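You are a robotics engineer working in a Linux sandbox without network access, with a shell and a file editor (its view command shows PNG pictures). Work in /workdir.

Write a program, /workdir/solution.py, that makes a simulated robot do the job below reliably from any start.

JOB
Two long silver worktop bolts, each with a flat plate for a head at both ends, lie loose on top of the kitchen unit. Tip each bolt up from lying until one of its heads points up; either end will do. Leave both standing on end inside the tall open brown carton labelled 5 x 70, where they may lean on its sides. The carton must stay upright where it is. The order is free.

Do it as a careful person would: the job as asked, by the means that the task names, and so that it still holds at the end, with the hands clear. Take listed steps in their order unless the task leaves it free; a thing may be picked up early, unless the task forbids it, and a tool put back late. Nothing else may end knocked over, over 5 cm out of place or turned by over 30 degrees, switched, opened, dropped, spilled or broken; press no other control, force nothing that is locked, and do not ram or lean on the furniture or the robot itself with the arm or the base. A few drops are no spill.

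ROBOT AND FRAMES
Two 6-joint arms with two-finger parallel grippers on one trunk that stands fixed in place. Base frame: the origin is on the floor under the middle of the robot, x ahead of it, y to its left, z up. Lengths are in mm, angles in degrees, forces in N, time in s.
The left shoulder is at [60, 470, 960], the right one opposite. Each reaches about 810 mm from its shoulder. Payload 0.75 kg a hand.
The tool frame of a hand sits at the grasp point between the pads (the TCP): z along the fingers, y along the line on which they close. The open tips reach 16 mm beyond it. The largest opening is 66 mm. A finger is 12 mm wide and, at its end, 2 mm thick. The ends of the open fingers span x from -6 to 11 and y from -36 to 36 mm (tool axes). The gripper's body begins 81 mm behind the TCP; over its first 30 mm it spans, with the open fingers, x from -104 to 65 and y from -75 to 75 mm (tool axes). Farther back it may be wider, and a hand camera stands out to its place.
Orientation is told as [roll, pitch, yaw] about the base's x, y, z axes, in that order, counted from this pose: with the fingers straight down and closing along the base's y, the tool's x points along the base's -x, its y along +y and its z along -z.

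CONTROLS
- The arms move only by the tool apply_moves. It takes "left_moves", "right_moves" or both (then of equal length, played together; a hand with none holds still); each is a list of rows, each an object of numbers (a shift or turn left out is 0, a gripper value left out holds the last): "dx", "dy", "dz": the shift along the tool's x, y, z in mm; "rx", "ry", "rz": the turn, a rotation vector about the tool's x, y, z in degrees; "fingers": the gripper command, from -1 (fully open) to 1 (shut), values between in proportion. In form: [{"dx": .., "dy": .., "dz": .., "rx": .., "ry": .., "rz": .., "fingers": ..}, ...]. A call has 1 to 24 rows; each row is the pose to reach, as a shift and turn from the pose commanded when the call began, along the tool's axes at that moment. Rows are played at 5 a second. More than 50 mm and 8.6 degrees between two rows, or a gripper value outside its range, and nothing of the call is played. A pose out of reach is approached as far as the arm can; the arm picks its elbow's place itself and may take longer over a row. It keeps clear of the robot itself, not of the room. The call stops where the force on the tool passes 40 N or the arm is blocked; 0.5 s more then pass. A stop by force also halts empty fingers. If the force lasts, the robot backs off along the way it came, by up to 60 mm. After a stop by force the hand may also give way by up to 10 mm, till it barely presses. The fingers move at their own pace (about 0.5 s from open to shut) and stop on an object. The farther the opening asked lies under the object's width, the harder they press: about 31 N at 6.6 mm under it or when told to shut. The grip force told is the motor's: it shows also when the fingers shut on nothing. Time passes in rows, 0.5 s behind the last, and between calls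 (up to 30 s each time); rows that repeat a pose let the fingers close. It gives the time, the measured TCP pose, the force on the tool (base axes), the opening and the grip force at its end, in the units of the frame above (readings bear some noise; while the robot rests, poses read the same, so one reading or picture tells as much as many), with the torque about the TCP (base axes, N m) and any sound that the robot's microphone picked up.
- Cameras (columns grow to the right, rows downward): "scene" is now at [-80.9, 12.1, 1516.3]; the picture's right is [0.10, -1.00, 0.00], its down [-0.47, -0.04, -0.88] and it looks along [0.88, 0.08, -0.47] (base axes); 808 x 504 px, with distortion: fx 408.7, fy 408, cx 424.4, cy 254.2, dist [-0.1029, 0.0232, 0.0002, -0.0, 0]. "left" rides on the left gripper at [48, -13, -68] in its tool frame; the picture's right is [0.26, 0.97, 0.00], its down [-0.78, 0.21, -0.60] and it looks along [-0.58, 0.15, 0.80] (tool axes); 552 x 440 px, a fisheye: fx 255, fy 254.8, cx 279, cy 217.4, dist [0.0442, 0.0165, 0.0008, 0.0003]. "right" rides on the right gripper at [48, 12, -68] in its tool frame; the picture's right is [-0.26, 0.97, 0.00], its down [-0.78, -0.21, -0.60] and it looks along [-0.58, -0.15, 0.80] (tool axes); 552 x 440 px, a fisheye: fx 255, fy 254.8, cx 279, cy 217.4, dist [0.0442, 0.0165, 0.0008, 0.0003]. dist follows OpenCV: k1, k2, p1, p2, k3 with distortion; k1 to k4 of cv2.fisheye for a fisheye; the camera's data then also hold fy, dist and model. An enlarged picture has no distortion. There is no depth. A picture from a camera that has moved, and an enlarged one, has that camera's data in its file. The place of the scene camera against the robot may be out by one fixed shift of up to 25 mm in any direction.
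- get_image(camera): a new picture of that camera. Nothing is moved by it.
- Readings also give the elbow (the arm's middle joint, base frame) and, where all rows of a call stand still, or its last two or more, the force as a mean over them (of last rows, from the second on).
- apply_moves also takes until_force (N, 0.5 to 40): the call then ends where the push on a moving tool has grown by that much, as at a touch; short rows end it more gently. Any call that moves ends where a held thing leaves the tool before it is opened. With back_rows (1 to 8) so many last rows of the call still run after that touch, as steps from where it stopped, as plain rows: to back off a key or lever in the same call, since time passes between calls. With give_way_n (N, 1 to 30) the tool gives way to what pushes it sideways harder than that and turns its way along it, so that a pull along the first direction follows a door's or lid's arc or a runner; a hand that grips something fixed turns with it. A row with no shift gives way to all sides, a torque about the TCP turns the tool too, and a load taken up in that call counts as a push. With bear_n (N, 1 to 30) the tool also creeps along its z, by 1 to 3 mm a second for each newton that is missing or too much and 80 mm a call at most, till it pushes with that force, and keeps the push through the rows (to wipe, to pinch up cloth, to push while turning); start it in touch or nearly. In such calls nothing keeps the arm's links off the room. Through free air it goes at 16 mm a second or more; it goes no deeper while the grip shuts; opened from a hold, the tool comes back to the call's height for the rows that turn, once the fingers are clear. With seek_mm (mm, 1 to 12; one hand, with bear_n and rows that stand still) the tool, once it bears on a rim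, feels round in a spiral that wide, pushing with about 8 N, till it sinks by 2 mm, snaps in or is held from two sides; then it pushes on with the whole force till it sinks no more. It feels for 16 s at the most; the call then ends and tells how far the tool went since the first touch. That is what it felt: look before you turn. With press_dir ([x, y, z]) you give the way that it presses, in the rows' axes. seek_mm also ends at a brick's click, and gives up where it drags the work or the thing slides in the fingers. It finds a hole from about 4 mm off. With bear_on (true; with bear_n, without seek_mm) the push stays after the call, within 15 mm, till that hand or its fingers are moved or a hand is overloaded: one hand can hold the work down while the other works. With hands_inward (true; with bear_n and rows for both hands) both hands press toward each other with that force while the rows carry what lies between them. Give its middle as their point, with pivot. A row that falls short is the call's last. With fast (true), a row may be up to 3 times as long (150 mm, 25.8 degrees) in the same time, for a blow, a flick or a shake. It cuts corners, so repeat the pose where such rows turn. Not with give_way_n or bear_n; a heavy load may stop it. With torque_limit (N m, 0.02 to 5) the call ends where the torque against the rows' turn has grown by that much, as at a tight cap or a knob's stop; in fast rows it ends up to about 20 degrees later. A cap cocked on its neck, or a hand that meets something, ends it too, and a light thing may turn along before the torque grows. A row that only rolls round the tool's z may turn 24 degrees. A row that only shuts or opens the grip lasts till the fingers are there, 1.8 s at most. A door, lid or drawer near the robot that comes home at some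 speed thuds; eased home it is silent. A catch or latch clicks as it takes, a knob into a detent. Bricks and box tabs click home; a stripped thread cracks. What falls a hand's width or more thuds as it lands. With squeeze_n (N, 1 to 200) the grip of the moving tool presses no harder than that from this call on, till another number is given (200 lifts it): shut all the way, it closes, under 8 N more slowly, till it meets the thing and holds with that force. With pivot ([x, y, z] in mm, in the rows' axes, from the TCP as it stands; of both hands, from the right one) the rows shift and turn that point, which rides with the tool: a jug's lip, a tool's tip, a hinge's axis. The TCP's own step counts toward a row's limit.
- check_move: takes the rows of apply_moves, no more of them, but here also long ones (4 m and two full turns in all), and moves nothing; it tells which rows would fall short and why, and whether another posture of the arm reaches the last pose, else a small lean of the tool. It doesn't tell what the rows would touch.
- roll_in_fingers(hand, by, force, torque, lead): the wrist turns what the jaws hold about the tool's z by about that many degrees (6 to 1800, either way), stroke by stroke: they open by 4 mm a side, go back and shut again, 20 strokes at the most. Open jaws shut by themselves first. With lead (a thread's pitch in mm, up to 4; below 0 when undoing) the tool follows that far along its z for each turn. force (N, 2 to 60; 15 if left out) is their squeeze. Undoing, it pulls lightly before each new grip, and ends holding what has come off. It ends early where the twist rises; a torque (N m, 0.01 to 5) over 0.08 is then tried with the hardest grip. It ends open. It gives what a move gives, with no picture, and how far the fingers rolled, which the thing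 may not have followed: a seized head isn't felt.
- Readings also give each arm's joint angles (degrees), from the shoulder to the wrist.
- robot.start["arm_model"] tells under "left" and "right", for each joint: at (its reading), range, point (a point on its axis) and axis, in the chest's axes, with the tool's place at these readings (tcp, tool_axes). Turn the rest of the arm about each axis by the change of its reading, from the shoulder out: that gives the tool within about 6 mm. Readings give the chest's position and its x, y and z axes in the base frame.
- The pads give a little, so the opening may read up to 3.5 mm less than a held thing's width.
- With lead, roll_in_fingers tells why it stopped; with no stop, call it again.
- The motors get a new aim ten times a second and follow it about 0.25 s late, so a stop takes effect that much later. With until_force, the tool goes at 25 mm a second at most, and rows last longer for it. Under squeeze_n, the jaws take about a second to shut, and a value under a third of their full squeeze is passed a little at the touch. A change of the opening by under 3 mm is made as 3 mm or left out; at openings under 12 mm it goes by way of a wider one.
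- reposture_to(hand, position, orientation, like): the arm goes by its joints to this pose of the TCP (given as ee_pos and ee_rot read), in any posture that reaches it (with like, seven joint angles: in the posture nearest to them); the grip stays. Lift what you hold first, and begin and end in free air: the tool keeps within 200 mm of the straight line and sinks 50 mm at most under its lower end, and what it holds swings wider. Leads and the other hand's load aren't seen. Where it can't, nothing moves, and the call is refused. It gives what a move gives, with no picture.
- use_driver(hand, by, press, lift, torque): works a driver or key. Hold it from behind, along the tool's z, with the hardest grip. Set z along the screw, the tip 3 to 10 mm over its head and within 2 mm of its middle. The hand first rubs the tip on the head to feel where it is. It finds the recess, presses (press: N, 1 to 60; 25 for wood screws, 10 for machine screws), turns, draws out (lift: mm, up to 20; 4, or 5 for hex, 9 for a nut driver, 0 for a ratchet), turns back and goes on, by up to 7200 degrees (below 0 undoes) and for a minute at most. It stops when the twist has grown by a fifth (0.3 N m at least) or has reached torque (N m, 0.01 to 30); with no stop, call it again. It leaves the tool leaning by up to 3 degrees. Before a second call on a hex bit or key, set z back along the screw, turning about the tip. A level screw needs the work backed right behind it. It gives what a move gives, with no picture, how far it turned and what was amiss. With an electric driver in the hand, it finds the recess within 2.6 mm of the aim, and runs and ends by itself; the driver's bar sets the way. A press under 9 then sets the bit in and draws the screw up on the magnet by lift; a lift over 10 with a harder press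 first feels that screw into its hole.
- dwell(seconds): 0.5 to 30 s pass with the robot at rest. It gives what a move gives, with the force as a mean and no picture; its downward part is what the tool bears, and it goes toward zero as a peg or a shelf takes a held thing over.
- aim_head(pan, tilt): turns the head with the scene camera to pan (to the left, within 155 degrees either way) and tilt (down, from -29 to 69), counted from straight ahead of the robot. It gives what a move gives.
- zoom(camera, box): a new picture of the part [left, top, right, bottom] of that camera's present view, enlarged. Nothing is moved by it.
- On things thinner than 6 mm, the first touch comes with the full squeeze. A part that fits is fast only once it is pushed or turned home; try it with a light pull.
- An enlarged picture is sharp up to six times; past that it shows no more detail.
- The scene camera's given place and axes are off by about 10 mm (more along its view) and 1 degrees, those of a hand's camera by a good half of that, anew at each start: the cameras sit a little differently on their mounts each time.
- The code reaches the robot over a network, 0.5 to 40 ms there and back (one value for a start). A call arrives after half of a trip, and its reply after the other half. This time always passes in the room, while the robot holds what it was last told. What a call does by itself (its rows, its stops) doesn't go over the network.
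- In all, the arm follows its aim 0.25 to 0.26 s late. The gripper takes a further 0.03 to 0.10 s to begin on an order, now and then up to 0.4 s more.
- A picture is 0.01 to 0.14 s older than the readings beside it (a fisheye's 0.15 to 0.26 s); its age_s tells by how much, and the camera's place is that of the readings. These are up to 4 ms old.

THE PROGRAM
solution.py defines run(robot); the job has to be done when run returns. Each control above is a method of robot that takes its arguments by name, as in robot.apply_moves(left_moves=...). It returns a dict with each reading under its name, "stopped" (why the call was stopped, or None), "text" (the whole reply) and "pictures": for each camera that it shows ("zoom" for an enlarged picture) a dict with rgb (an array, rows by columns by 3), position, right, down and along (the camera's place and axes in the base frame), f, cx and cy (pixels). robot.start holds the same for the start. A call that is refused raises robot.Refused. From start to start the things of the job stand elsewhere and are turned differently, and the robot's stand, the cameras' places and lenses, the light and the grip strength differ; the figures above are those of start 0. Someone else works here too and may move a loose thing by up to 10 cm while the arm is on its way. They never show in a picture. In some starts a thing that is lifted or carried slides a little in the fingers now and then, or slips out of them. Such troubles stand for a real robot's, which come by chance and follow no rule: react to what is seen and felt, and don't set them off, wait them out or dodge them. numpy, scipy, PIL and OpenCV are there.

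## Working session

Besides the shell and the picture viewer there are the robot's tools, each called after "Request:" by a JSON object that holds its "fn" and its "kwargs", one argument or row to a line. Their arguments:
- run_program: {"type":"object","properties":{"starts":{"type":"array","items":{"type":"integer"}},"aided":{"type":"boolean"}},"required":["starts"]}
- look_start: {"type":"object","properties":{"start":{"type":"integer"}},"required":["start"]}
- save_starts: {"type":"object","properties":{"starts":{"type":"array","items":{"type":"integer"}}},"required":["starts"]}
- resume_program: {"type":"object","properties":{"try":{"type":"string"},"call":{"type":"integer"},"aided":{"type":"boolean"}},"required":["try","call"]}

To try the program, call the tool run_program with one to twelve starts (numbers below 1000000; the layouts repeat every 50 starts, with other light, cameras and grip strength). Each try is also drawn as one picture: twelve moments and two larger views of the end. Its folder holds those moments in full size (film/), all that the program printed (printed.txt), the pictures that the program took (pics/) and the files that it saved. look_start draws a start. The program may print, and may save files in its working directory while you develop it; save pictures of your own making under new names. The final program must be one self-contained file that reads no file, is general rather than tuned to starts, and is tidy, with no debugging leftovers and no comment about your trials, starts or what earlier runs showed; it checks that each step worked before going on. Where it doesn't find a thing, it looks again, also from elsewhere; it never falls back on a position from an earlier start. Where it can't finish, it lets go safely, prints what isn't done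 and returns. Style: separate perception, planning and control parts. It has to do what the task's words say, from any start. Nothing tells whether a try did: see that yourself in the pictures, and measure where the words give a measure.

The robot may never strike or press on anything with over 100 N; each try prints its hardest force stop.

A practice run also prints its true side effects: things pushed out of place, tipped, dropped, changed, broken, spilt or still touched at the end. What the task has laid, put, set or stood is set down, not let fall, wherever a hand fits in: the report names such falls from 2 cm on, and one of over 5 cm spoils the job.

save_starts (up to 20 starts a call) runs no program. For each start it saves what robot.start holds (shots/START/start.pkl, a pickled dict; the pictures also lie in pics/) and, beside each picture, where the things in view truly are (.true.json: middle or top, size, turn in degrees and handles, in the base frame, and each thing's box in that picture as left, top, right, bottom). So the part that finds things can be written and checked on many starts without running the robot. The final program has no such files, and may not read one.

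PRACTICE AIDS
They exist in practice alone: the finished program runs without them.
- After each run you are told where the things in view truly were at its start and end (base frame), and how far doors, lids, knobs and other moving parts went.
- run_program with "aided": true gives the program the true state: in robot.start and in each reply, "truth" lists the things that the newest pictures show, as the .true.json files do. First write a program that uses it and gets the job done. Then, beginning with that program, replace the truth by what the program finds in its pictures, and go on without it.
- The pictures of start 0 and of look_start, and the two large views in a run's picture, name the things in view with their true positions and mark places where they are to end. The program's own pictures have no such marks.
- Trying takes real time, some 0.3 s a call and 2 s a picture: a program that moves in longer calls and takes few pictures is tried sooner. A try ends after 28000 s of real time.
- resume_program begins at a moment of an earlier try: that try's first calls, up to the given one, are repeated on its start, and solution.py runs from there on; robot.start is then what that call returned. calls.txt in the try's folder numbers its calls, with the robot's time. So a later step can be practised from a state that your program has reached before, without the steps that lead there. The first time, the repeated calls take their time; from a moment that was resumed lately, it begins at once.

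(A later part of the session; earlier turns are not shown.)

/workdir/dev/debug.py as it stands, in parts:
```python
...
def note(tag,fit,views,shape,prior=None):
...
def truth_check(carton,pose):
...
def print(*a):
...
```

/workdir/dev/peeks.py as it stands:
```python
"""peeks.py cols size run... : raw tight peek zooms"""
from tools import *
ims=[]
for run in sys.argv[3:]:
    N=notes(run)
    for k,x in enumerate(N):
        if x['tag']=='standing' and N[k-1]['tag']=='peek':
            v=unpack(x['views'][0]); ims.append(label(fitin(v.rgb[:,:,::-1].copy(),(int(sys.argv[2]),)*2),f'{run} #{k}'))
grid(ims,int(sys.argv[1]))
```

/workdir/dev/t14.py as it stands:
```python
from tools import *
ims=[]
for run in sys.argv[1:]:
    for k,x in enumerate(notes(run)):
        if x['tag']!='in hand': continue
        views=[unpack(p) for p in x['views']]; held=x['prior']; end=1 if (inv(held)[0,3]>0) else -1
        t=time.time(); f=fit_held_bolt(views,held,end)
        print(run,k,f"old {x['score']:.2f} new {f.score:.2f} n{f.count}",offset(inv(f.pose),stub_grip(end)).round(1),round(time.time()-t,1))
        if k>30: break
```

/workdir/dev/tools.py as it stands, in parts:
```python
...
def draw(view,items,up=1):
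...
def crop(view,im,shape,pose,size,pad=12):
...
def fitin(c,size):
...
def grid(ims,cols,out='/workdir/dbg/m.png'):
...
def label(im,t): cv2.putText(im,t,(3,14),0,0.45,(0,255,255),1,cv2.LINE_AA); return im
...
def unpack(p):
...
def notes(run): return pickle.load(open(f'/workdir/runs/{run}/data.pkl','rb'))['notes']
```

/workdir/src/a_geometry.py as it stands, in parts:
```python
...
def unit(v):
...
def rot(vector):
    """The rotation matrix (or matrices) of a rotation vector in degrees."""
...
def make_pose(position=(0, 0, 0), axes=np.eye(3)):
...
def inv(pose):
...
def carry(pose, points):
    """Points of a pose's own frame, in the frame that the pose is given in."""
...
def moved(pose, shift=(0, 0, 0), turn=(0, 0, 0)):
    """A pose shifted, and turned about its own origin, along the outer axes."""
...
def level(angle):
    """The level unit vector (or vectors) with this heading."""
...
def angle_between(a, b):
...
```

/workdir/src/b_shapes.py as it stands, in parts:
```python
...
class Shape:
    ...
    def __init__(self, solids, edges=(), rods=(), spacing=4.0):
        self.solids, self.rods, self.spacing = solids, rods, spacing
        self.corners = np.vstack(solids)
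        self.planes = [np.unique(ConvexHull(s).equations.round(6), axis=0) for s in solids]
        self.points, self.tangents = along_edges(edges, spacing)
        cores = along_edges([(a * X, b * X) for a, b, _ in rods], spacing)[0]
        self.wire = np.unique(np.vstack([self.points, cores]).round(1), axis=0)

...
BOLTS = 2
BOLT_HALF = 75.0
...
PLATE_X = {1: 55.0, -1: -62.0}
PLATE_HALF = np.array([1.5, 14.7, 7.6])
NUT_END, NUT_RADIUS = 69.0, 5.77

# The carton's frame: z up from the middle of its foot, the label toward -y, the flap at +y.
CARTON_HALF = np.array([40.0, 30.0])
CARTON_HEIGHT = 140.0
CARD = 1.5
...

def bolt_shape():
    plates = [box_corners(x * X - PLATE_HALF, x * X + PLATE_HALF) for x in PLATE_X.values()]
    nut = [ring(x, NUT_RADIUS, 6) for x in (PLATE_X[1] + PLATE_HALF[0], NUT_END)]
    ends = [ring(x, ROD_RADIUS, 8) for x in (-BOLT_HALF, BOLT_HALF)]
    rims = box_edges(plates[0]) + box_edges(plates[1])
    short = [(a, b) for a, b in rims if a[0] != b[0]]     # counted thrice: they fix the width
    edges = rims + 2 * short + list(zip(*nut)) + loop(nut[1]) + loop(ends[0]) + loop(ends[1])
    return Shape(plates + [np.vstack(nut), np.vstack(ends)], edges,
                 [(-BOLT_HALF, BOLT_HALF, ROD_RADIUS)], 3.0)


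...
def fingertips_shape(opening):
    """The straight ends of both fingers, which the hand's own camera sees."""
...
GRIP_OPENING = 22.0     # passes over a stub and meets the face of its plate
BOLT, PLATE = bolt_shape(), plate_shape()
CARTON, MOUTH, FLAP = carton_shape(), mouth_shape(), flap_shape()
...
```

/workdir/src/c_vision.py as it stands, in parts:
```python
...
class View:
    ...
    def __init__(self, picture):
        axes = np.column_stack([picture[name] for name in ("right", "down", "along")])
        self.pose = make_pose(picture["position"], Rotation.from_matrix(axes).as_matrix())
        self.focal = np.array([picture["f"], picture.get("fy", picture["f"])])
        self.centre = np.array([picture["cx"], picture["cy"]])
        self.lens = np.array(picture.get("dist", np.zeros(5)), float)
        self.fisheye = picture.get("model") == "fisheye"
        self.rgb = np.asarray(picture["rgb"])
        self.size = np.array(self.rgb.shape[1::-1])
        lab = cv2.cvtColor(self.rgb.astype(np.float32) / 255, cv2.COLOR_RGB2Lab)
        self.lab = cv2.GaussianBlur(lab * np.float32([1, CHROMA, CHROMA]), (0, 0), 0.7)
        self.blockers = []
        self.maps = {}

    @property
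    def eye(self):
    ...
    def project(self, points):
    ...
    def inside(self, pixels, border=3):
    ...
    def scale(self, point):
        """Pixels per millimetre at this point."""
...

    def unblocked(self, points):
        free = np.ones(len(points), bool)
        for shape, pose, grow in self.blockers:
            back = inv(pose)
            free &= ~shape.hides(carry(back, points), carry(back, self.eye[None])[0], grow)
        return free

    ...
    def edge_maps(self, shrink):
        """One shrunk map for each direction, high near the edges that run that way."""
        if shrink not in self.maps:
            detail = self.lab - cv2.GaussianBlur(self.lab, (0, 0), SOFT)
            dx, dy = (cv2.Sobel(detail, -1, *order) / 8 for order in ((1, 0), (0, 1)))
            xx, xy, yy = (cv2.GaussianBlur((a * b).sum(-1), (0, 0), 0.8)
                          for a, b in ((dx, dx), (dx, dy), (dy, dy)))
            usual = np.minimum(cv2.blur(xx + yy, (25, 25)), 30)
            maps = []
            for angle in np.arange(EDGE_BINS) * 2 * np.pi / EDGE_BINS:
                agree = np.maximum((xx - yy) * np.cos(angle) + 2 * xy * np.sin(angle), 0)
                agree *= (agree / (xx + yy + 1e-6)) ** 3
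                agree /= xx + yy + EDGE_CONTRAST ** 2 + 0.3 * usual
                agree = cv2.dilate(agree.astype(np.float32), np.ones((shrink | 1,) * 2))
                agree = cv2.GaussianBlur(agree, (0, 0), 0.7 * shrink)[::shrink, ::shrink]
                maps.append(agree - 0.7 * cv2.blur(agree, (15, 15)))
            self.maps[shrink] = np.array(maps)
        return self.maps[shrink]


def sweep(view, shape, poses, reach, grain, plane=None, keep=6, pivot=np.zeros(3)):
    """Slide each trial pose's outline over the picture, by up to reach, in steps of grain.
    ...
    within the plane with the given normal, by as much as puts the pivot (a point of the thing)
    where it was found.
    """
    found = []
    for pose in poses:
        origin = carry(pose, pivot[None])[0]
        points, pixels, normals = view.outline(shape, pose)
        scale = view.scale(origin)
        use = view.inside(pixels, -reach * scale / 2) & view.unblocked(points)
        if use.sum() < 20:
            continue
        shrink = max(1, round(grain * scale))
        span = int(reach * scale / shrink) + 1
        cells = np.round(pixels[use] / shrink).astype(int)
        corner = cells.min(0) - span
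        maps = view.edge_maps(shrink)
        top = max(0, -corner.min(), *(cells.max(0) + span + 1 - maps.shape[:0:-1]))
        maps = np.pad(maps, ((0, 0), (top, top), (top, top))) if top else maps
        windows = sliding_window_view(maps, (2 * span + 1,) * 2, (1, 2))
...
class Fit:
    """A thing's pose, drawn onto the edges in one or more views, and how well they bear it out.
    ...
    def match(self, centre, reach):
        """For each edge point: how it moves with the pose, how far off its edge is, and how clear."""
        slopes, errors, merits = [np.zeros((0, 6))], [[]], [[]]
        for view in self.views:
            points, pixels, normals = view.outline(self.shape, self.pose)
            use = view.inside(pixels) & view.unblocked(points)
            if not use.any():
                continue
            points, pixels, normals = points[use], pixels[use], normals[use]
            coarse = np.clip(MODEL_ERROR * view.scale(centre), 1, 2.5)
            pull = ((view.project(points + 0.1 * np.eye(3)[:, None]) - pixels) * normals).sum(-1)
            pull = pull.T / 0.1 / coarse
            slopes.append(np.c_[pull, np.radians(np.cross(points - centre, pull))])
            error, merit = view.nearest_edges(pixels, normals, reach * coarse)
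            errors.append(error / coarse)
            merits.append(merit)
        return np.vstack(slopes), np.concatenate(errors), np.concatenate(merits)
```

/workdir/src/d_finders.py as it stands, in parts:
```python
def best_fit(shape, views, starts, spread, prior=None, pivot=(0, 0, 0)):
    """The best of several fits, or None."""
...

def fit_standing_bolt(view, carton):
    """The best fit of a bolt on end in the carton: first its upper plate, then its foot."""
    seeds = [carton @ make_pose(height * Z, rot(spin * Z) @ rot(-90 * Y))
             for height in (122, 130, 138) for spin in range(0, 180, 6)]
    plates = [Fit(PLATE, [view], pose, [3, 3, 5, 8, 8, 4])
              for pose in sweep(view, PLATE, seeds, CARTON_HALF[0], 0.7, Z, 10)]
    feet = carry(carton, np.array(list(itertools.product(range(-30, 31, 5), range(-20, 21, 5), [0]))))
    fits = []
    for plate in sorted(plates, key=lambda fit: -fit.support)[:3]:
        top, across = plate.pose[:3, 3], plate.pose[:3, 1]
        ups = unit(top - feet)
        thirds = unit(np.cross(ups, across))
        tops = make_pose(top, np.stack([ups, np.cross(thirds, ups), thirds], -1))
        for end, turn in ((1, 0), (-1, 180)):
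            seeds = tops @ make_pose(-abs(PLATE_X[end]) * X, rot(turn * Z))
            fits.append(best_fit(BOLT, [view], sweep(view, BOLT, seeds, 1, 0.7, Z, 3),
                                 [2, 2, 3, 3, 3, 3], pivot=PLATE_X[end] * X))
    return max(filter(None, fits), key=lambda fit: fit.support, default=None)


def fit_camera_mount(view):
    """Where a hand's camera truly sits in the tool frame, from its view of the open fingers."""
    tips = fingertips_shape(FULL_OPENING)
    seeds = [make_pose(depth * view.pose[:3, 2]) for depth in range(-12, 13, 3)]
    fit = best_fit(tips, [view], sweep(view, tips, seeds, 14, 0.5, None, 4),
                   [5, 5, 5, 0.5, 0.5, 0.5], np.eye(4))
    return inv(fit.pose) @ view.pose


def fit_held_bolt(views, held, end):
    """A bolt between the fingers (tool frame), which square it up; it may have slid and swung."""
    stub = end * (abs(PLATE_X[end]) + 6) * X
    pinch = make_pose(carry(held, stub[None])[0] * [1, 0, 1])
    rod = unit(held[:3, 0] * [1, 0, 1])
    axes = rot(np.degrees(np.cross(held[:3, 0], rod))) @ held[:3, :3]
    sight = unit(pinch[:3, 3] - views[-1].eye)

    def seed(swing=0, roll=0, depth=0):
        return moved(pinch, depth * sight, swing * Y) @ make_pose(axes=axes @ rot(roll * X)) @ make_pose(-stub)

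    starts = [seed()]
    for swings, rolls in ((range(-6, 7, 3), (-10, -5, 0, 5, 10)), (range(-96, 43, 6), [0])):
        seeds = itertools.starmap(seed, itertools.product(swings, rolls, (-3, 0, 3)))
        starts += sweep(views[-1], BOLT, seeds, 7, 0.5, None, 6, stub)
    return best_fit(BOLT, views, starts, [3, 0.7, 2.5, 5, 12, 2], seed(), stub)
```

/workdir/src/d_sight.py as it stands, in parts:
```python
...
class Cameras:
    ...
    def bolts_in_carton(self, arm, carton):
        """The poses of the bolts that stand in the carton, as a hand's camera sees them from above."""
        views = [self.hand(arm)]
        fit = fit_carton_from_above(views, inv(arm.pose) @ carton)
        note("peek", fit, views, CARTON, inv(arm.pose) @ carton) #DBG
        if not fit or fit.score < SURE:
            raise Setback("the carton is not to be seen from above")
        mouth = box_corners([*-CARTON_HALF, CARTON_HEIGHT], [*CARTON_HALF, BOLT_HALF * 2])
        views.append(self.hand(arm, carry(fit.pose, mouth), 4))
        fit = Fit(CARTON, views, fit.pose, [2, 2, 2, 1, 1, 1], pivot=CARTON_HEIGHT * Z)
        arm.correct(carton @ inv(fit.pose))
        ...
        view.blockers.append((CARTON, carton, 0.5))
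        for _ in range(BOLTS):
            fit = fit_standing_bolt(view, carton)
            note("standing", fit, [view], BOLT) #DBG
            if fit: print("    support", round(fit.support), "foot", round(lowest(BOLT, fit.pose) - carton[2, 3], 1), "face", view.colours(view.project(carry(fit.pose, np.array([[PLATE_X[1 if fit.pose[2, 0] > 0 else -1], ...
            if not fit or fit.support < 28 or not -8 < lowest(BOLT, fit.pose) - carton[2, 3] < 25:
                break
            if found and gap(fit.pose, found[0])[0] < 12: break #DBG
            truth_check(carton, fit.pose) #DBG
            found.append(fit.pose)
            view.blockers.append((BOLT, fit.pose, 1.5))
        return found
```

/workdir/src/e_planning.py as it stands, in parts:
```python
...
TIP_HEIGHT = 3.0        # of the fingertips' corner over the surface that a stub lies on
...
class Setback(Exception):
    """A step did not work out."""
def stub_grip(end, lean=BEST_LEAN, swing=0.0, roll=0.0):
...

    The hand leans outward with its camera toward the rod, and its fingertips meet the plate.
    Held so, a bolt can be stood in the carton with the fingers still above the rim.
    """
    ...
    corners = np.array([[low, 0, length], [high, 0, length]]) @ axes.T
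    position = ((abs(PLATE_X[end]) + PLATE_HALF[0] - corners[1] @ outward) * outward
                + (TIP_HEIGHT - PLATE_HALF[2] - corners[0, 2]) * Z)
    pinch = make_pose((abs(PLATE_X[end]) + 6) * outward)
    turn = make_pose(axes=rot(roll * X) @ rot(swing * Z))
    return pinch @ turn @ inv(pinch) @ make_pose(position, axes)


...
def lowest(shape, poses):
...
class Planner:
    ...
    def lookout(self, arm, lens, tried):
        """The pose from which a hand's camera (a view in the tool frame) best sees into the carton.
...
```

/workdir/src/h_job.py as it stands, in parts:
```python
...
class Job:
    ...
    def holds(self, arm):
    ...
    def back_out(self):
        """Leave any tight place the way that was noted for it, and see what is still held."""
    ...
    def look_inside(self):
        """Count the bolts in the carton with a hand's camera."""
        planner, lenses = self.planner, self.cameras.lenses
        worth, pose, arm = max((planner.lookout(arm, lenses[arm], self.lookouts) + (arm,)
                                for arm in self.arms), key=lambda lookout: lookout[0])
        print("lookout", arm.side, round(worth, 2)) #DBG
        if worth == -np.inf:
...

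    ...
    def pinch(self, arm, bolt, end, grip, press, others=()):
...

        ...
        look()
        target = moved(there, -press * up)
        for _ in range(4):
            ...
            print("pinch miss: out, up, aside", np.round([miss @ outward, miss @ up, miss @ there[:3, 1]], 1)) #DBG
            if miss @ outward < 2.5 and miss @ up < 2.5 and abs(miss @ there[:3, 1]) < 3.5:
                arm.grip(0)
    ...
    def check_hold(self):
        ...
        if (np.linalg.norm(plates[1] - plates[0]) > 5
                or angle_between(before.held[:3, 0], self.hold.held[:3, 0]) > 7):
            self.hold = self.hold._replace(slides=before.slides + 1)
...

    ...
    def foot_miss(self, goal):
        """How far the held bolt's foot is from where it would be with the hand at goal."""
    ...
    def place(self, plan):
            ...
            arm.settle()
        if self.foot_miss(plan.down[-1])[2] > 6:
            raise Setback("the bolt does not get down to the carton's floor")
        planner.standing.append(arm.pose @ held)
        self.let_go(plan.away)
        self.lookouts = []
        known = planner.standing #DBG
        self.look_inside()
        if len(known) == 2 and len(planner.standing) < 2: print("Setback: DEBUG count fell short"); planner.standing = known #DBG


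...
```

```bash
cd /workdir
python - <<'E'
p='src/c_vision.py'; s=open(p).read()
s=s.replace('''        self.blockers = []
        self.maps = {}
''','''        self.blockers = []
        self.veiled = np.zeros(self.rgb.shape[:2], np.uint8)
        self.maps = {}
''')
s=s.replace('''    def unblocked(self, points):''','''    def veil(self, shape, pose):
        """From now on ignore the part of the picture that this thing accounts for."""
        for solid in shape.solids:
            corners = cv2.convexHull(self.project(carry(pose, solid)).round().astype(np.int32))
            cv2.fillConvexPoly(self.veiled, corners, 1)
            cv2.polylines(self.veiled, [corners], True, 1, round(2 * self.scale(pose[:3, 3])))
        self.maps = {}

    def shows(self, points):
        """Which points are in the picture, and neither hidden nor veiled."""
        pixels = self.project(points)
        columns, rows = np.clip(pixels, 0, self.size - 1).astype(int).T
        return self.inside(pixels) & self.unblocked(points) & (self.veiled[rows, columns] == 0)

    def unblocked(self, points):''')
s=s.replace("use = view.inside(pixels) & view.unblocked(points)\n            if not use.any():","use = view.shows(points)\n            if not use.any():")
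s=s.replace("agree *= (agree / (xx + yy + 1e-6)) ** 3","agree *= (agree / (xx + yy + 1e-6)) ** 3 * (1 - self.veiled)")
open(p,'w').write(s)

p='src/d_finders.py'; s=open(p).read()
i=s.index("def fit_standing_bolt"); j=s.index("def fit_camera_mount")
s=s[:i]+'''def brownness(view, points):
    """How yellow, for its brightness, the picture is at those of the points that it shows."""
    points = points[view.shows(points)]
    if len(points) < 4:
        return np.inf
    colours = view.colours(view.project(points))
    return np.median(colours[:, 2] / (colours[:, 0] + 16))


def fit_standing_bolt(view, carton):
    """The best fit of a bolt on end in the carton (or None): first its upper plate, then its foot."""
    tilts = [0 * Z] + [16 * level(side) for side in range(0, 360, 45)]
    seeds = [carton @ make_pose(height * Z, rot(tilt) @ rot(spin * Z) @ rot(-90 * Y))
             for height in (127, 138) for tilt in tilts for spin in range(0, 180, 7)]
    plates = [Fit(PLATE, [view], pose, [3, 3, 5, 8, 8, 4])
              for pose in sweep(view, PLATE, seeds, CARTON_HALF[0] - 5, 0.8, Z, 24)]
    face = np.array(list(itertools.product([PLATE_HALF[0]], (-12, -9, -6, 6, 9, 12), (-5, 0, 5))))
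    card = brownness(view, carry(carton @ make_pose((CARTON_HEIGHT - 6) * Z), MOUTH.points * 0.93))
    plates = [fit for fit in plates if brownness(view, carry(fit.pose, face)) < 0.7 * card]
    feet = carry(carton, np.array(list(itertools.product(range(-30, 31, 5), range(-20, 21, 5), [0]))))
    fits = []
    for plate in sorted(plates, key=lambda fit: -fit.support)[:3]:
        top, ups = plate.pose[:3, 3], unit(plate.pose[:3, 3] - feet)
        ups = ups[np.argsort(-ups @ plate.pose[:3, 0])[:70]]
        thirds = unit(np.cross(ups, plate.pose[:3, 1]))
        tops = make_pose(top, np.stack([ups, np.cross(thirds, ups), thirds], -1))
        for end, turn in ((1, 0), (-1, 180)):
            pivot = PLATE_X[end] * X
            seeds = tops @ make_pose(axes=rot(turn * Z)) @ make_pose(-pivot)
            fits.append(best_fit(BOLT, [view], sweep(view, BOLT, seeds, 1, 0.8, Z, 4, pivot),
                                 [2, 2, 3, 3, 3, 3], None, pivot))
    print('      card',round(card,2),[(round(f.support),round(brownness(view, carry(f.pose, face)),2)) for f in sorted(plates, key=lambda fit: -fit.support)[:3]]) #DBG
    return max(filter(None, fits), key=lambda fit: fit.support, default=None)


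'''+s[j:]
open(p,'w').write(s)
E
cat > dev/t15.py <<'E'
from tools import *
ims=[]
for run in sys.argv[1:]:
    N=notes(run)
    for k,x in enumerate(N):
        if x['tag']=='standing' and N[k-1]['tag']=='peek':
            v=unpack(x['views'][0]); C=v.blockers[1][1]; v.blockers=v.blockers[:2]
            im=None; it=[]; t0=time.time(); s=''
            for n in range(3):
                f=fit_standing_bolt(v,C)
                if not f: break
                P=inv(C)@f.pose; s+=f" | sup {f.support:.0f} sc {f.score:.2f} n{f.count} c{P[:3,3].round(0)} foot {lowest(BOLT,P):.0f}"
                if f.support<18: break
                it.append((BOLT,f.pose)); v.veil(BOLT,f.pose)
            print(run,k,s,round(time.time()-t0,1))
            ims.append(label(fitin(draw(v,it),(330,330)),f'{run} #{k} {len(it)}'))
grid(ims,4)
E
cd dev; python t15.py 012_start0 012_start2 012_start3 012_start4 012_start5 012_start6
```

```text
      card 0.78 [(59, np.float32(0.25)), (55, np.float32(0.25)), (54, np.float32(0.25))]
      card 0.78 [(-9, np.float32(0.53)), (-11, np.float32(0.44)), (-12, np.float32(0.39))]
012_start0 45  | sup 56 sc 0.67 n132 c[-17.  -7.  75.] foot -0 | sup -10 sc 0.13 n68 c[23. 23. 77.] foot 2 4.7
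      card 0.88 [(38, np.float32(0.24)), (36, np.float32(0.4)), (29, np.float32(0.19))]
      card 0.88 [(36, np.float32(0.23)), (23, np.float32(0.24)), (23, np.float32(0.24))]
      card 0.9 [(16, np.float32(0.35)), (6, np.float32(0.35)), (5, np.float32(0.36))]
012_start0 86  | sup 36 sc 0.69 n75 c[-1. -8. 74.] foot 1 | sup 30 sc 0.71 n57 c[-22.   1.  77.] foot 2 | sup 12 sc 0.42 n64 c[-38.   6.  81.] foot 9 6.0
      card 0.64 []
012_start2 34  1.0
      card 0.55 [(55, np.float32(0.11)), (54, np.float32(0.11)), (54, np.float32(0.11))]
      card 0.55 []
012_start2 51  | sup 52 sc 0.69 n115 c[18.  1. 80.] foot 4 3.0
      card 0.51 [(29, np.float32(0.08)), (24, np.float32(0.1)), (20, np.float32(0.09))]
      card 0.51 [(12, np.float32(0.31)), (11, np.float32(0.26)), (7, np.float32(0.24))]
      card 0.51 [(33, np.float32(0.07)), (27, np.float32(0.06)), (21, np.float32(0.1))]
012_start2 78  | sup 58 sc 0.65 n148 c[ 5. 10. 74.] foot 1 | sup 23 sc 0.47 n109 c[-19. -13.  64.] foot -10 | sup 30 sc 0.64 n70 c[-24.   6.  73.] foot -1 6.4
      card 0.76 [(57, np.float32(0.29)), (56, np.float32(0.29)), (55, np.float32(0.29))]
      card 0.79 [(18, np.float32(0.53)), (-2, np.float32(0.56)), (-3, np.float32(0.46))]
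012_start3 29  | sup 53 sc 0.73 n108 c[-18. -10.  77.] foot 3 | sup -0 sc 0.24 n43 c[-22. -13.  79.] foot 4 4.7
      card 0.51 [(54, np.float32(-0.14)), (50, np.float32(-0.14)), (49, np.float32(-0.13))]
      card 0.51 [(46, np.float32(-0.26)), (33, np.float32(-0.28)), (29, np.float32(-0.26))]
      card 0.53 [(18, np.float32(0.34)), (11, np.float32(0.28)), (5, np.float32(0.37))]
012_start3 90  | sup 60 sc 0.69 n137 c[ 8. -6. 71.] foot -2 | sup 61 sc 0.73 n126 c[19. 11. 83.] foot 8 | sup 3 sc 0.31 n98 c[  7. -22.  86.] foot 14 6.3
      card 0.6 [(24, np.float32(0.0)), (18, np.float32(0.03)), (17, np.float32(-0.04))]
      card 0.63 [(0, np.float32(-0.13)), (0, np.float32(-0.1)), (-7, np.float32(0.07))]
012_start4 29  | sup 59 sc 0.80 n104 c[-8. -2. 78.] foot 5 | sup 6 sc 0.34 n86 c[ 11. -28.  61.] foot -13 4.0
      card 0.6 [(54, np.float32(-0.25)), (51, np.float32(-0.24)), (47, np.float32(-0.26))]
      card 0.68 [(3, np.float32(0.47)), (-8, np.float32(0.47)), (-18, np.float32(0.4))]
012_start4 41  | sup 57 sc 0.78 n105 c[-13. -11.  80.] foot 6 | sup -5 sc 0.20 n71 c[-28.   5.  77.] foot 4 4.5
      card 0.56 [(59, np.float32(-0.0)), (50, np.float32(-0.0)), (47, np.float32(-0.0))]
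      card 0.57 []
012_start4 59  | sup 50 sc 0.78 n87 c[-20.  -2.  73.] foot -0 3.4
      card 0.51 [(55, np.float32(-0.12)), (51, np.float32(-0.11)), (49, np.float32(-0.12))]
      card 0.52 [(33, np.float32(0.02)), (32, np.float32(0.01)), (30, np.float32(0.02))]
      card 0.53 []
012_start4 91  | sup 64 sc 0.77 n121 c[  2. -14.  70.] foot -4 | sup 39 sc 0.64 n96 c[ 19. -18.  87.] foot 12 5.9
      card 0.59 [(51, np.float32(0.0)), (48, np.float32(0.0)), (45, np.float32(0.0))]
      card 0.59 [(-11, np.float32(0.24)), (-13, np.float32(0.22))]
012_start5 29  | sup 49 sc 0.61 n136 c[-22.  -5.  88.] foot 14 | sup -16 sc 0.14 n109 c[24.  1. 70.] foot -1 3.9
      card 0.6 [(72, np.float32(-0.14)), (58, np.float32(-0.14)), (57, np.float32(-0.14))]
      card 0.61 [(50, np.float32(0.01)), (47, np.float32(0.02)), (45, np.float32(0.01))]
      card 0.62 [(34, np.float32(0.36)), (28, np.float32(0.26)), (26, np.float32(0.28))]
012_start5 58  | sup 63 sc 0.83 n103 c[ 10. -10.  77.] foot 2 | sup 41 sc 0.58 n124 c[-22.  -1.  77.] foot 3 | sup 13 sc 0.49 n44 c[ 25. -22.  76.] foot 1 5.8
      card 0.74 [(48, np.float32(0.17)), (48, np.float32(0.17)), (48, np.float32(0.17))]
      card 0.82 [(26, np.float32(0.26)), (9, np.float32(0.25)), (8, np.float32(0.55))]
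012_start6 34  | sup 47 sc 0.68 n104 c[26. -9. 74.] foot -1 | sup 4 sc 0.32 n40 c[33.  3. 78.] foot 3 4.0
      card 0.35 [(59, np.float32(0.23)), (58, np.float32(0.23)), (58, np.float32(0.23))]
      card 0.41 [(41, np.float32(0.28)), (40, np.float32(0.28)), (36, np.float32(0.28))]
      card 0.64 [(10, np.float32(0.24)), (10, np.float32(0.25)), (3, np.float32(0.26))]
012_start6 91  | sup 57 sc 0.71 n122 c[26. -9. 87.] foot 12 | sup 56 sc 0.64 n150 c[-27.  -4.  88.] foot 13 | sup 1 sc 0.26 n52 c[-31. -15.  77.] foot 3 7.4
```

View /workdir/dbg/m.png

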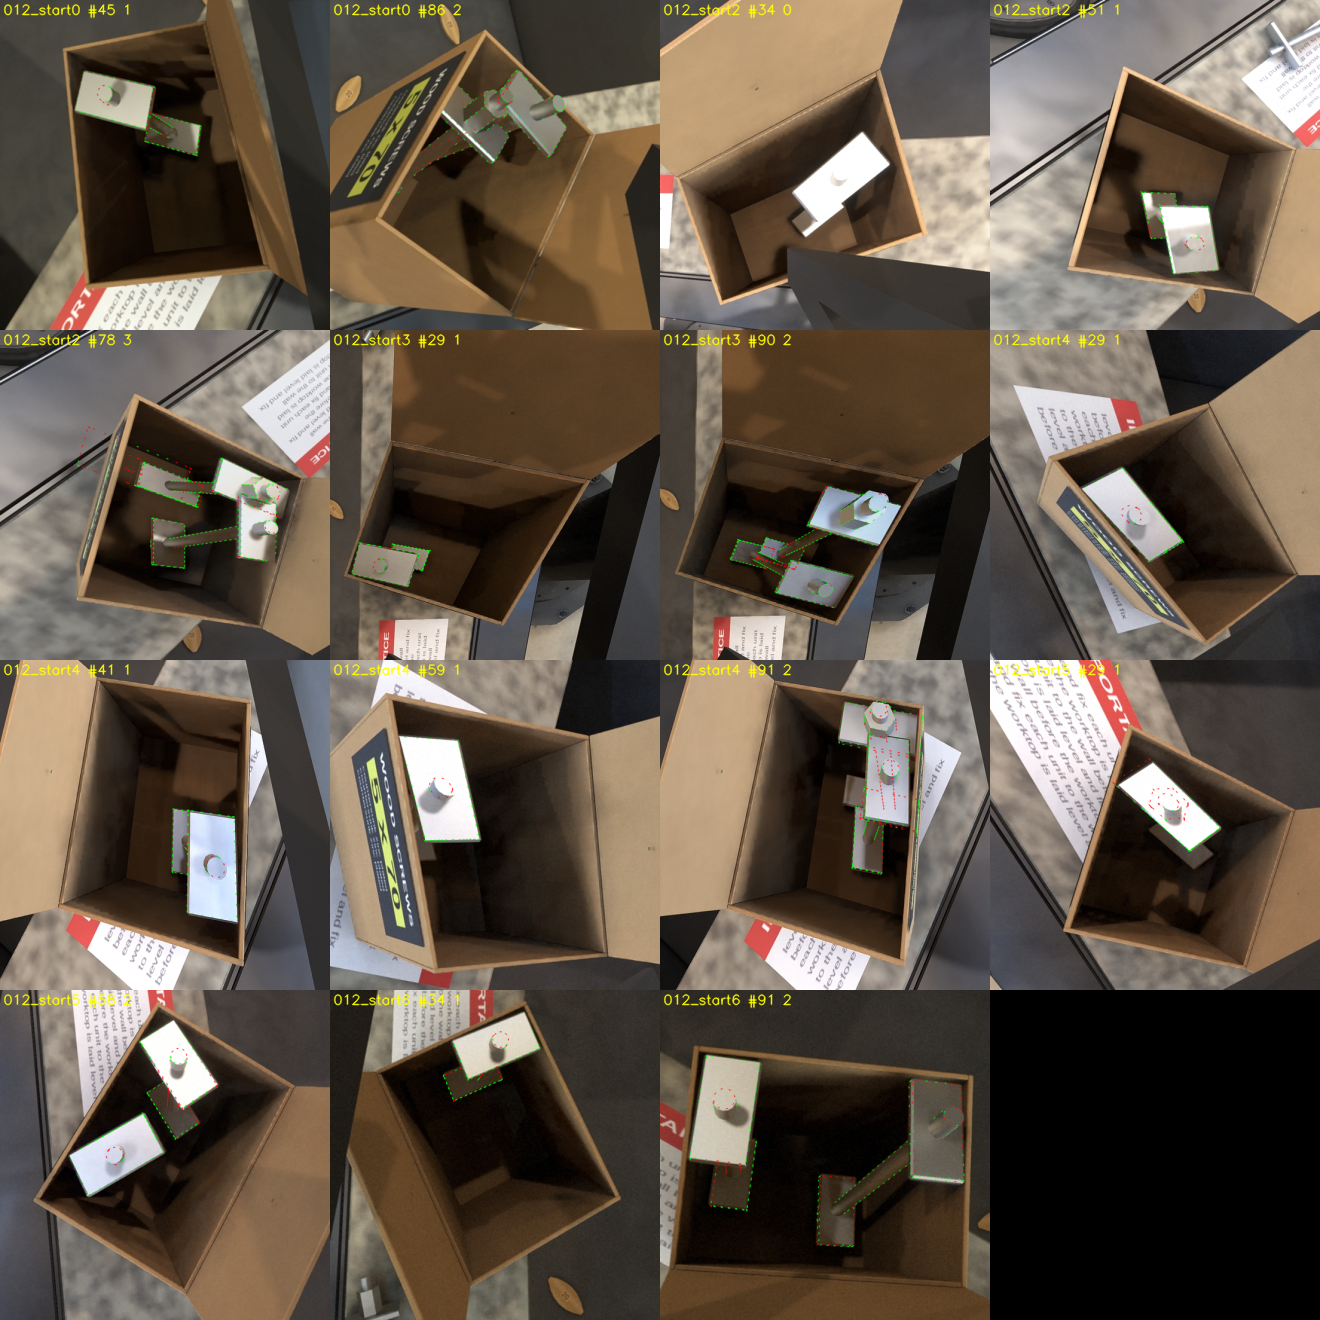

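```bash
cd /workdir; python - <<'E'
p='src/c_vision.py'; s=open(p).read()
s=s.replace("use = view.inside(pixels, -reach * scale / 2) & view.unblocked(points)","use = view.inside(pixels, -reach * scale / 2)\n        if reach < shape.length:\n            use &= view.unblocked(points)")
open(p,'w').write(s)
p='src/b_shapes.py'; s=open(p).read()
s=s.replace("        self.planes = [","        self.length = np.ptp(self.corners, axis=0).max()\n        self.planes = [")
s=s.replace('''NUT_END, NUT_RADIUS = 69.0, 5.77''','''NUT_END, NUT_RADIUS = 69.0, 5.77
STUB = 64.5             # from here on, at both ends, the rod is free for the fingers''')
s=s.replace('''def bolt_shape():''','''def stub_middle(end):
    return end * (STUB + BOLT_HALF) / 2 * X


def bolt_shape():''')
open(p,'w').write(s)

p='src/d_finders.py'; s=open(p).read()
i=s.index("def fit_standing_bolt"); j=s.index("def fit_camera_mount")
s=s[:i]+'''def fit_upper_plates(view, carton):
    """Fits of silver plates at about the height of the carton's rim, best first."""
    tilts = [0 * Z] + [16 * level(side) for side in range(0, 360, 45)]
    seeds = [carton @ make_pose(height * Z, rot(tilt) @ rot(spin * Z) @ rot(-90 * Y))
             for height in (127, 138) for tilt in tilts for spin in range(0, 180, 7)]
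    fits = [Fit(PLATE, [view], pose, [3, 3, 5, 8, 8, 4])
            for pose in sweep(view, PLATE, seeds, CARTON_HALF[0] - 5, 0.8, Z, 30)]
    face = np.array(list(itertools.product([PLATE_HALF[0]], (-12, -9, -6, 6, 9, 12), (-5, 0, 5))))
    card = brownness(view, carry(carton, MOUTH.points * 0.93 + (CARTON_HEIGHT - 6) * Z))
    return sorted((fit for fit in fits if brownness(view, carry(fit.pose, face)) < 0.8 * card),
                  key=lambda fit: -fit.support)


def stands_in(carton, bolt):
    """Whether a bolt is within the carton's walls, with its foot down by the floor."""
    corners = carry(inv(carton) @ bolt, BOLT.corners)
    return (np.abs(corners[:, :2]) < CARTON_HALF + 7).all() and -8 < corners[:, 2].min() < 28


def fit_standing_bolt(view, carton):
    """The best fit of a bolt on end in the carton (or None): first its upper plate, then its foot."""
    feet = carry(carton, np.array(list(itertools.product(range(-30, 31, 5), range(-20, 21, 5), [0]))))
    fits = []
    for plate in fit_upper_plates(view, carton)[:4]:
        top, ups = plate.pose[:3, 3], unit(plate.pose[:3, 3] - feet)
        thirds = unit(np.cross(ups, plate.pose[:3, 1]))
        tops = make_pose(top, np.stack([ups, np.cross(thirds, ups), thirds], -1))
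        for end, turn in ((1, 0), (-1, 180)):
            pivot = PLATE_X[end] * X
            seeds = tops @ make_pose(axes=rot(turn * Z)) @ make_pose(-pivot)
            fits += [Fit(BOLT, [view], pose, [2, 2, 3, 3, 3, 3], None, pivot)
                     for pose in sweep(view, BOLT, seeds, 1, 0.8, Z, 4, pivot)]
    return max((fit for fit in fits if stands_in(carton, fit.pose)),
               key=lambda fit: fit.support, default=None)


'''+s[j:]
i=s.index("def fit_held_bolt")
s=s[:i]+'''def fit_held_bolt(views, held, end):
    """A bolt between the fingers (tool frame), which square it up; it may have slid or swung."""
    stub = stub_middle(end)
    pinch = make_pose(carry(held, stub[None])[0] * [1, 0, 1])
    rod = unit(held[:3, 0] * [1, 0, 1])
    axes = rot(np.degrees(np.cross(held[:3, 0], rod))) @ held[:3, :3]
    sight = unit(pinch[:3, 3] - views[-1].eye)

    def seed(swing=0, roll=0, depth=0):
        turned = make_pose(axes=axes @ rot(roll * X))
        return moved(pinch, depth * sight, swing * Y) @ turned @ make_pose(-stub)

    def fit(swings, rolls, doubt):
        seeds = itertools.starmap(seed, itertools.product(swings, rolls, (-3, 0, 3)))
        starts = [seed()] + sweep(views[-1], BOLT, seeds, 8, 0.5, None, 6, stub)
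        return best_fit(BOLT, views, starts, [3, 0.7, 2.5, 5, doubt, 2], seed(), stub)

    firm, swung = fit((-3, 0, 3), range(-10, 11, 5), 1.5), fit(range(-96, 43, 6), [0], 30)
    return swung if swung.support > firm.support + 20 else firm
'''
open(p,'w').write(s)

p='src/d_sight.py'; s=open(p).read()
i=s.index("        for _ in range(BOLTS):")
s=s[:i]+'''        for _ in range(BOLTS):
            fit = fit_standing_bolt(view, carton)
            note("standing", fit, [view], BOLT) #DBG
            if fit: print("    support", round(fit.support), "foot", round(lowest(BOLT, fit.pose) - carton[2, 3], 1)) #DBG
            if not fit or fit.support < 22:
                break
            view.veil(BOLT, fit.pose)
            sight, foot = fit.pose[:3, 3] - view.eye, carry(fit.pose, BOLT.corners)[:, 2].min()
            found.append(moved(fit.pose, sight / sight[2] * (carton[2, 3] + CARD - foot)))
            truth_check(carton, found[-1]) #DBG
        return found
'''
open(p,'w').write(s)

p='src/e_planning.py'; s=open(p).read()
s=s.replace('''    The hand leans outward with its camera toward the rod, and its fingertips meet the plate.
    Held so, a bolt can be stood in the carton with the fingers still above the rim.''','''    The hand leans outward with its camera toward the rod. Held so, a bolt can be stood on the
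    carton's floor with the fingers still above the rim.''')
s=s.replace('''    position = ((abs(PLATE_X[end]) + PLATE_HALF[0] - corners[1] @ outward) * outward
                + (TIP_HEIGHT - PLATE_HALF[2] - corners[0, 2]) * Z)
    pinch = make_pose((abs(PLATE_X[end]) + 6) * outward)
''','''    skew = GRIP_OPENING / 2 * abs(np.sin(np.radians(swing)))     # keeps both tips off the plate
    position = ((STUB + skew - corners[1] @ outward) * outward
                + (TIP_HEIGHT - PLATE_HALF[2] - corners[0, 2]) * Z)
    pinch = make_pose(stub_middle(end))
''')
open(p,'w').write(s)

p='src/h_job.py'; s=open(p).read()
s=s.replace("target = moved(there, -press * up)","target = moved(there, -press * up - 1.5 * outward)")
s=s.replace("if miss @ outward < 2.5 and miss @ up < 2.5 and abs(miss @ there[:3, 1]) < 3.5:","if -4 < miss @ outward < 1.5 and miss @ up < 2 and abs(miss @ there[:3, 1]) < 3.5:")
s=s.replace('''        worth, pose, arm = max((planner.lookout(arm, lenses[arm], self.lookouts) + (arm,)
                                for arm in self.arms), key=lambda lookout: lookout[0])''','''        worth, pose, arm = max((planner.lookout(arm, lenses[arm], self.lookouts) + (arm,)
                                for arm in self.arms if not self.holds(arm)),
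                               key=lambda lookout: lookout[0])''')
s=s.replace('''        if self.foot_miss(plan.down[-1])[2] > 6:
            raise''','''        if self.foot_miss(plan.down[-1])[2] > 6:
            self.back_out()
            self.look_inside()
            raise''')
s=s.replace('''        known = planner.standing #DBG
        self.look_inside()
        if len(known) == 2 and len(planner.standing) < 2: print("Setback: DEBUG count fell short"); planner.standing = known #DBG
''','''        expected = len(planner.standing)
        for _ in range(3):
            self.look_inside()
            if len(planner.standing) >= expected:
                return
            print("Setback: DEBUG count fell short") #DBG
        raise Setback("the bolt is not to be seen in the carton")
''')
s=s.replace("or angle_between(before.held[:3, 0], self.hold.held[:3, 0]) > 7):","or angle_between(before.held[:3, 0], self.hold.held[:3, 0]) > 8):")
open(p,'w').write(s)
E
cd dev; sed -i 's/f.support<18/f.support<22/' t15.py; python t15.py 012_start0 012_start2 012_start3 012_start4 012_start5 012_start6 011_start1 011_start3| cut -c1-170; sed -i 's/        if k>30: break//' t14.py; python t14.py 012_start5 012_start6 012_start3
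```

```text
012_start0 45  | sup 56 sc 0.68 n132 c[-17.  -7.  76.] foot 1 | sup 3 sc 0.31 n54 c[-26. -19.  79.] foot 4 6.9
012_start0 86  | sup 36 sc 0.69 n75 c[-1. -8. 74.] foot 1 | sup 30 sc 0.71 n57 c[-22.   1.  77.] foot 2 9.0
012_start2 34  0.9
012_start2 51  | sup 53 sc 0.70 n115 c[18.  2. 79.] foot 4 | sup -19 sc 0.15 n137 c[-19. -16.  66.] foot -8 4.1
012_start2 78  | sup 58 sc 0.65 n148 c[ 5. 10. 74.] foot 1 | sup 16 sc 0.39 n133 c[-18. -13.  79.] foot 4 5.9
012_start3 29  | sup 53 sc 0.73 n108 c[-18. -10.  77.] foot 3 | sup -0 sc 0.24 n43 c[-22. -13.  79.] foot 4 5.3
012_start3 90  | sup 60 sc 0.69 n137 c[ 8. -6. 71.] foot -2 | sup 61 sc 0.73 n126 c[19. 11. 83.] foot 8 | sup 6 sc 0.33 n103 c[  3. -22.  87.] foot 17 10.1
012_start4 29  | sup 59 sc 0.80 n104 c[-8. -2. 78.] foot 5 5.9
012_start4 41  | sup 58 sc 0.78 n105 c[-13. -11.  81.] foot 6 | sup -5 sc 0.20 n71 c[-28.   5.  77.] foot 4 5.9
012_start4 59  | sup 50 sc 0.78 n87 c[-20.  -2.  73.] foot -0 4.0
012_start4 91  | sup 64 sc 0.77 n121 c[  2. -14.  70.] foot -4 | sup 41 sc 0.68 n92 c[ 20. -18.  86.] foot 12 6.7
012_start5 29  | sup 55 sc 0.75 n108 c[-24.  -3.  72.] foot -3 | sup -15 sc 0.15 n114 c[  5. -15.  71.] foot 4 6.4
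012_start5 58  | sup 63 sc 0.83 n103 c[ 10. -10.  77.] foot 2 | sup 41 sc 0.58 n124 c[-22.  -1.  77.] foot 3 | sup 13 sc 0.49 n44 c[ 25. -22.  76.] foot 1 9.0
012_start6 34  | sup 47 sc 0.68 n104 c[26. -9. 74.] foot -1 | sup 6 sc 0.37 n41 c[32.  1. 79.] foot 5 6.0
012_start6 91  | sup 57 sc 0.71 n122 c[26. -9. 87.] foot 12 | sup 56 sc 0.64 n150 c[-27.  -4.  88.] foot 13 | sup 19 sc 0.50 n70 c[ 28. -17.  72.] foot -3 9.2
011_start1 29  | sup 88 sc 0.78 n168 c[20. -2. 79.] foot 4 3.5
011_start1 65  | sup 90 sc 0.76 n177 c[-5. -5. 73.] foot 1 | sup 8 sc 0.36 n82 c[23. -4. 82.] foot 8 5.4
011_start1 80  | sup 78 sc 0.76 n153 c[-3. -7. 74.] foot 2 | sup 28 sc 0.63 n67 c[25. -5. 74.] foot -1 | sup -12 sc 0.08 n58 c[ 7.  7. 82.] foot 14 6.4
011_start1 94  | sup 50 sc 0.68 n113 c[-4. -7. 74.] foot 2 | sup 21 sc 0.53 n66 c[ 25. -10.  83.] foot 8 5.1
011_start1 108  | sup 36 sc 0.55 n121 c[27. -9. 79.] foot 4 | sup 75 sc 0.79 n137 c[ -4. -11.  73.] foot 0 | sup 7 sc 0.38 n45 c[ 17. -22.  83.] foot 8 7.7
011_start3 29  | sup 57 sc 0.78 n102 c[-19. -11.  70.] foot -5 | sup 1 sc 0.28 n114 c[  8. -13.  84.] foot 15 5.2
012_start5 9 old 0.75 new 0.76 n127 [-0.3 -0.1 -1.4 -0.5 -0.3  0.3] 0.8
012_start5 10 old 0.73 new 0.72 n134 [-0.8 -0.1 -0.9 -0.   1.7  0.2] 0.8
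012_start5 15 old 0.72 new 0.71 n131 [-0.  -0.2 -0.3 -1.   0.9  0.2] 0.8
012_start5 38 old 0.72 new 0.70 n149 [-0.1  0.5 -1.3 -0.9  3.2 -0.4] 0.9
012_start5 39 old 0.82 new 0.81 n148 [ 0.4  0.3 -2.  -0.8  2.7 -0. ] 0.9
012_start5 44 old 0.77 new 0.77 n150 [ 0.4  0.4 -1.6 -0.8  2.8 -0.1] 0.9
012_start6 9 old 0.70 new 0.69 n138 [-0.6  0.3 -1.1 -0.3  2.7 -0. ] 0.9
012_start6 10 old 0.70 new 0.64 n139 [-0.3 -0.2 -2.8  3.   4.8 -0.5] 0.9
012_start6 15 old 0.68 new 0.60 n135 [-0.3 -0.3 -1.6  3.2  5.  -0.3] 0.9
012_start6 20 old 0.70 new 0.64 n139 [-0.3 -0.  -2.3  1.9  4.8 -0.6] 0.9
012_start6 52 old 0.70 new 0.69 n119 [-0.2 -0.4 -2.   1.7 -1.1  0.5] 0.8
012_start6 53 old 0.73 new 0.62 n136 [-0.1 -0.4 -1.4  3.8  4.8  0.4] 0.8
012_start6 55 old 0.69 new 0.69 n137 [-0.5 -1.1 -2.6  6.4 -3.   0.1] 0.8
012_start6 60 old 0.64 new 0.65 n137 [-0.5 -1.8 -2.3 10.1 -2.7  0.1] 0.8
012_start6 62 old 0.76 new 0.64 n147 [-0.8 -1.9 -0.3  9.3  4.7  0.9] 0.7
012_start6 67 old 0.68 new 0.68 n149 [-1.7 -2.6 -0.4 10.8  5.   1.3] 0.7
012_start6 72 old 0.68 new 0.67 n148 [-1.7 -1.5 -1.6  8.2  5.2  0.9] 0.8
012_start6 77 old 0.68 new 0.68 n142 [-1.7 -0.8 -2.   5.6  5.7  0.5] 0.7
012_start3 9 old 0.84 new 0.79 n156 [-0.2  0.5 -1.5 -0.8  1.2 -0.2] 0.8
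012_start3 10 old 0.78 new 0.80 n151 [ 0.1  0.5 -2.5 -2.4  2.4 -0.3] 0.8
012_start3 15 old 0.77 new 0.77 n152 [ 0.1  0.6 -1.7 -1.7  2.5 -0.4] 0.8
012_start3 59 old 0.67 new 0.68 n157 [-1.1 -0.2  0.2 -0.1  6.6  0.1] 0.8
012_start3 60 old 0.62 new 0.60 n148 [-0.6 -0.2  0.2  1.   8.7  0.3] 0.8
012_start3 65 old 0.72 new 0.73 n142 [-6.6 -0.2  1.8 -0.3 -0.8 -0.2] 0.8
012_start3 66 old 0.79 new 0.76 n151 [-7.1 -0.1  0.3  0.4 -0.9 -0.3] 0.8
012_start3 71 old 0.76 new 0.74 n146 [-7.2 -0.3  1.   0.8 -0.3 -0.1] 0.7
012_start3 76 old 0.77 new 0.75 n145 [-7.1 -0.3  0.8  0.8 -0.  -0.1] 0.7
```

```bash
cd /workdir/dev; python - <<'E'
from tools import *
N=notes('012_start2'); x=N[34]; v=unpack(x['views'][0]); C=v.blockers[1][1]; v.blockers=v.blockers[:2]
print(N[33]['score'], carry(inv(C),v.eye[None]))
tilts = [0 * Z] + [16 * level(side) for side in range(0, 360, 45)]
seeds = [C @ make_pose(height * Z, rot(tilt) @ rot(spin * Z) @ rot(-90 * Y)) for height in (127, 138) for tilt in tilts for spin in range(0, 180, 7)]
ps=sweep(v, PLATE, seeds, 35, 0.8, Z, 30); print(len(ps),[ (inv(C)@p)[:3,3].round() for p in ps[:4]])
ims=[fitin(draw(v,[(CARTON,C)]),(420,420))]
v.blockers=[]; ims.append(fitin(draw(v,[(CARTON,C),(PLATE,ps[0])]),(420,420)))
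v=unpack(N[33]['views'][0]); v.blockers=[]; ims.append(fitin(draw(v,[(fingertips_shape(66),np.eye(4))]),(420,420)))
N=notes('012_start6')
for k in (52,53,67):
    x=N[k]; views=[unpack(p) for p in x['views']]; f=fit_held_bolt(views,x['prior'],-1); v=views[-1]
    g=np.log(0.45)/np.log(np.clip(np.percentile(v.rgb,70),20,115)/255); v.rgb=(255*(v.rgb/255.)**g).astype(np.uint8)
    ims.append(crop(v,draw(v,[(BOLT,f.pose)],2),PLATE,f.pose@make_pose(PLATE_X[-1]*X),(420,420),70))
grid(ims,3)
E
```

```text
0.6629733561610223 [[ -3.16 -30.62 300.63]]
30 [array([-32., -11., 127.]), array([-32., -12., 127.]), array([-32., -12., 127.]), array([-32., -12., 127.])]
```

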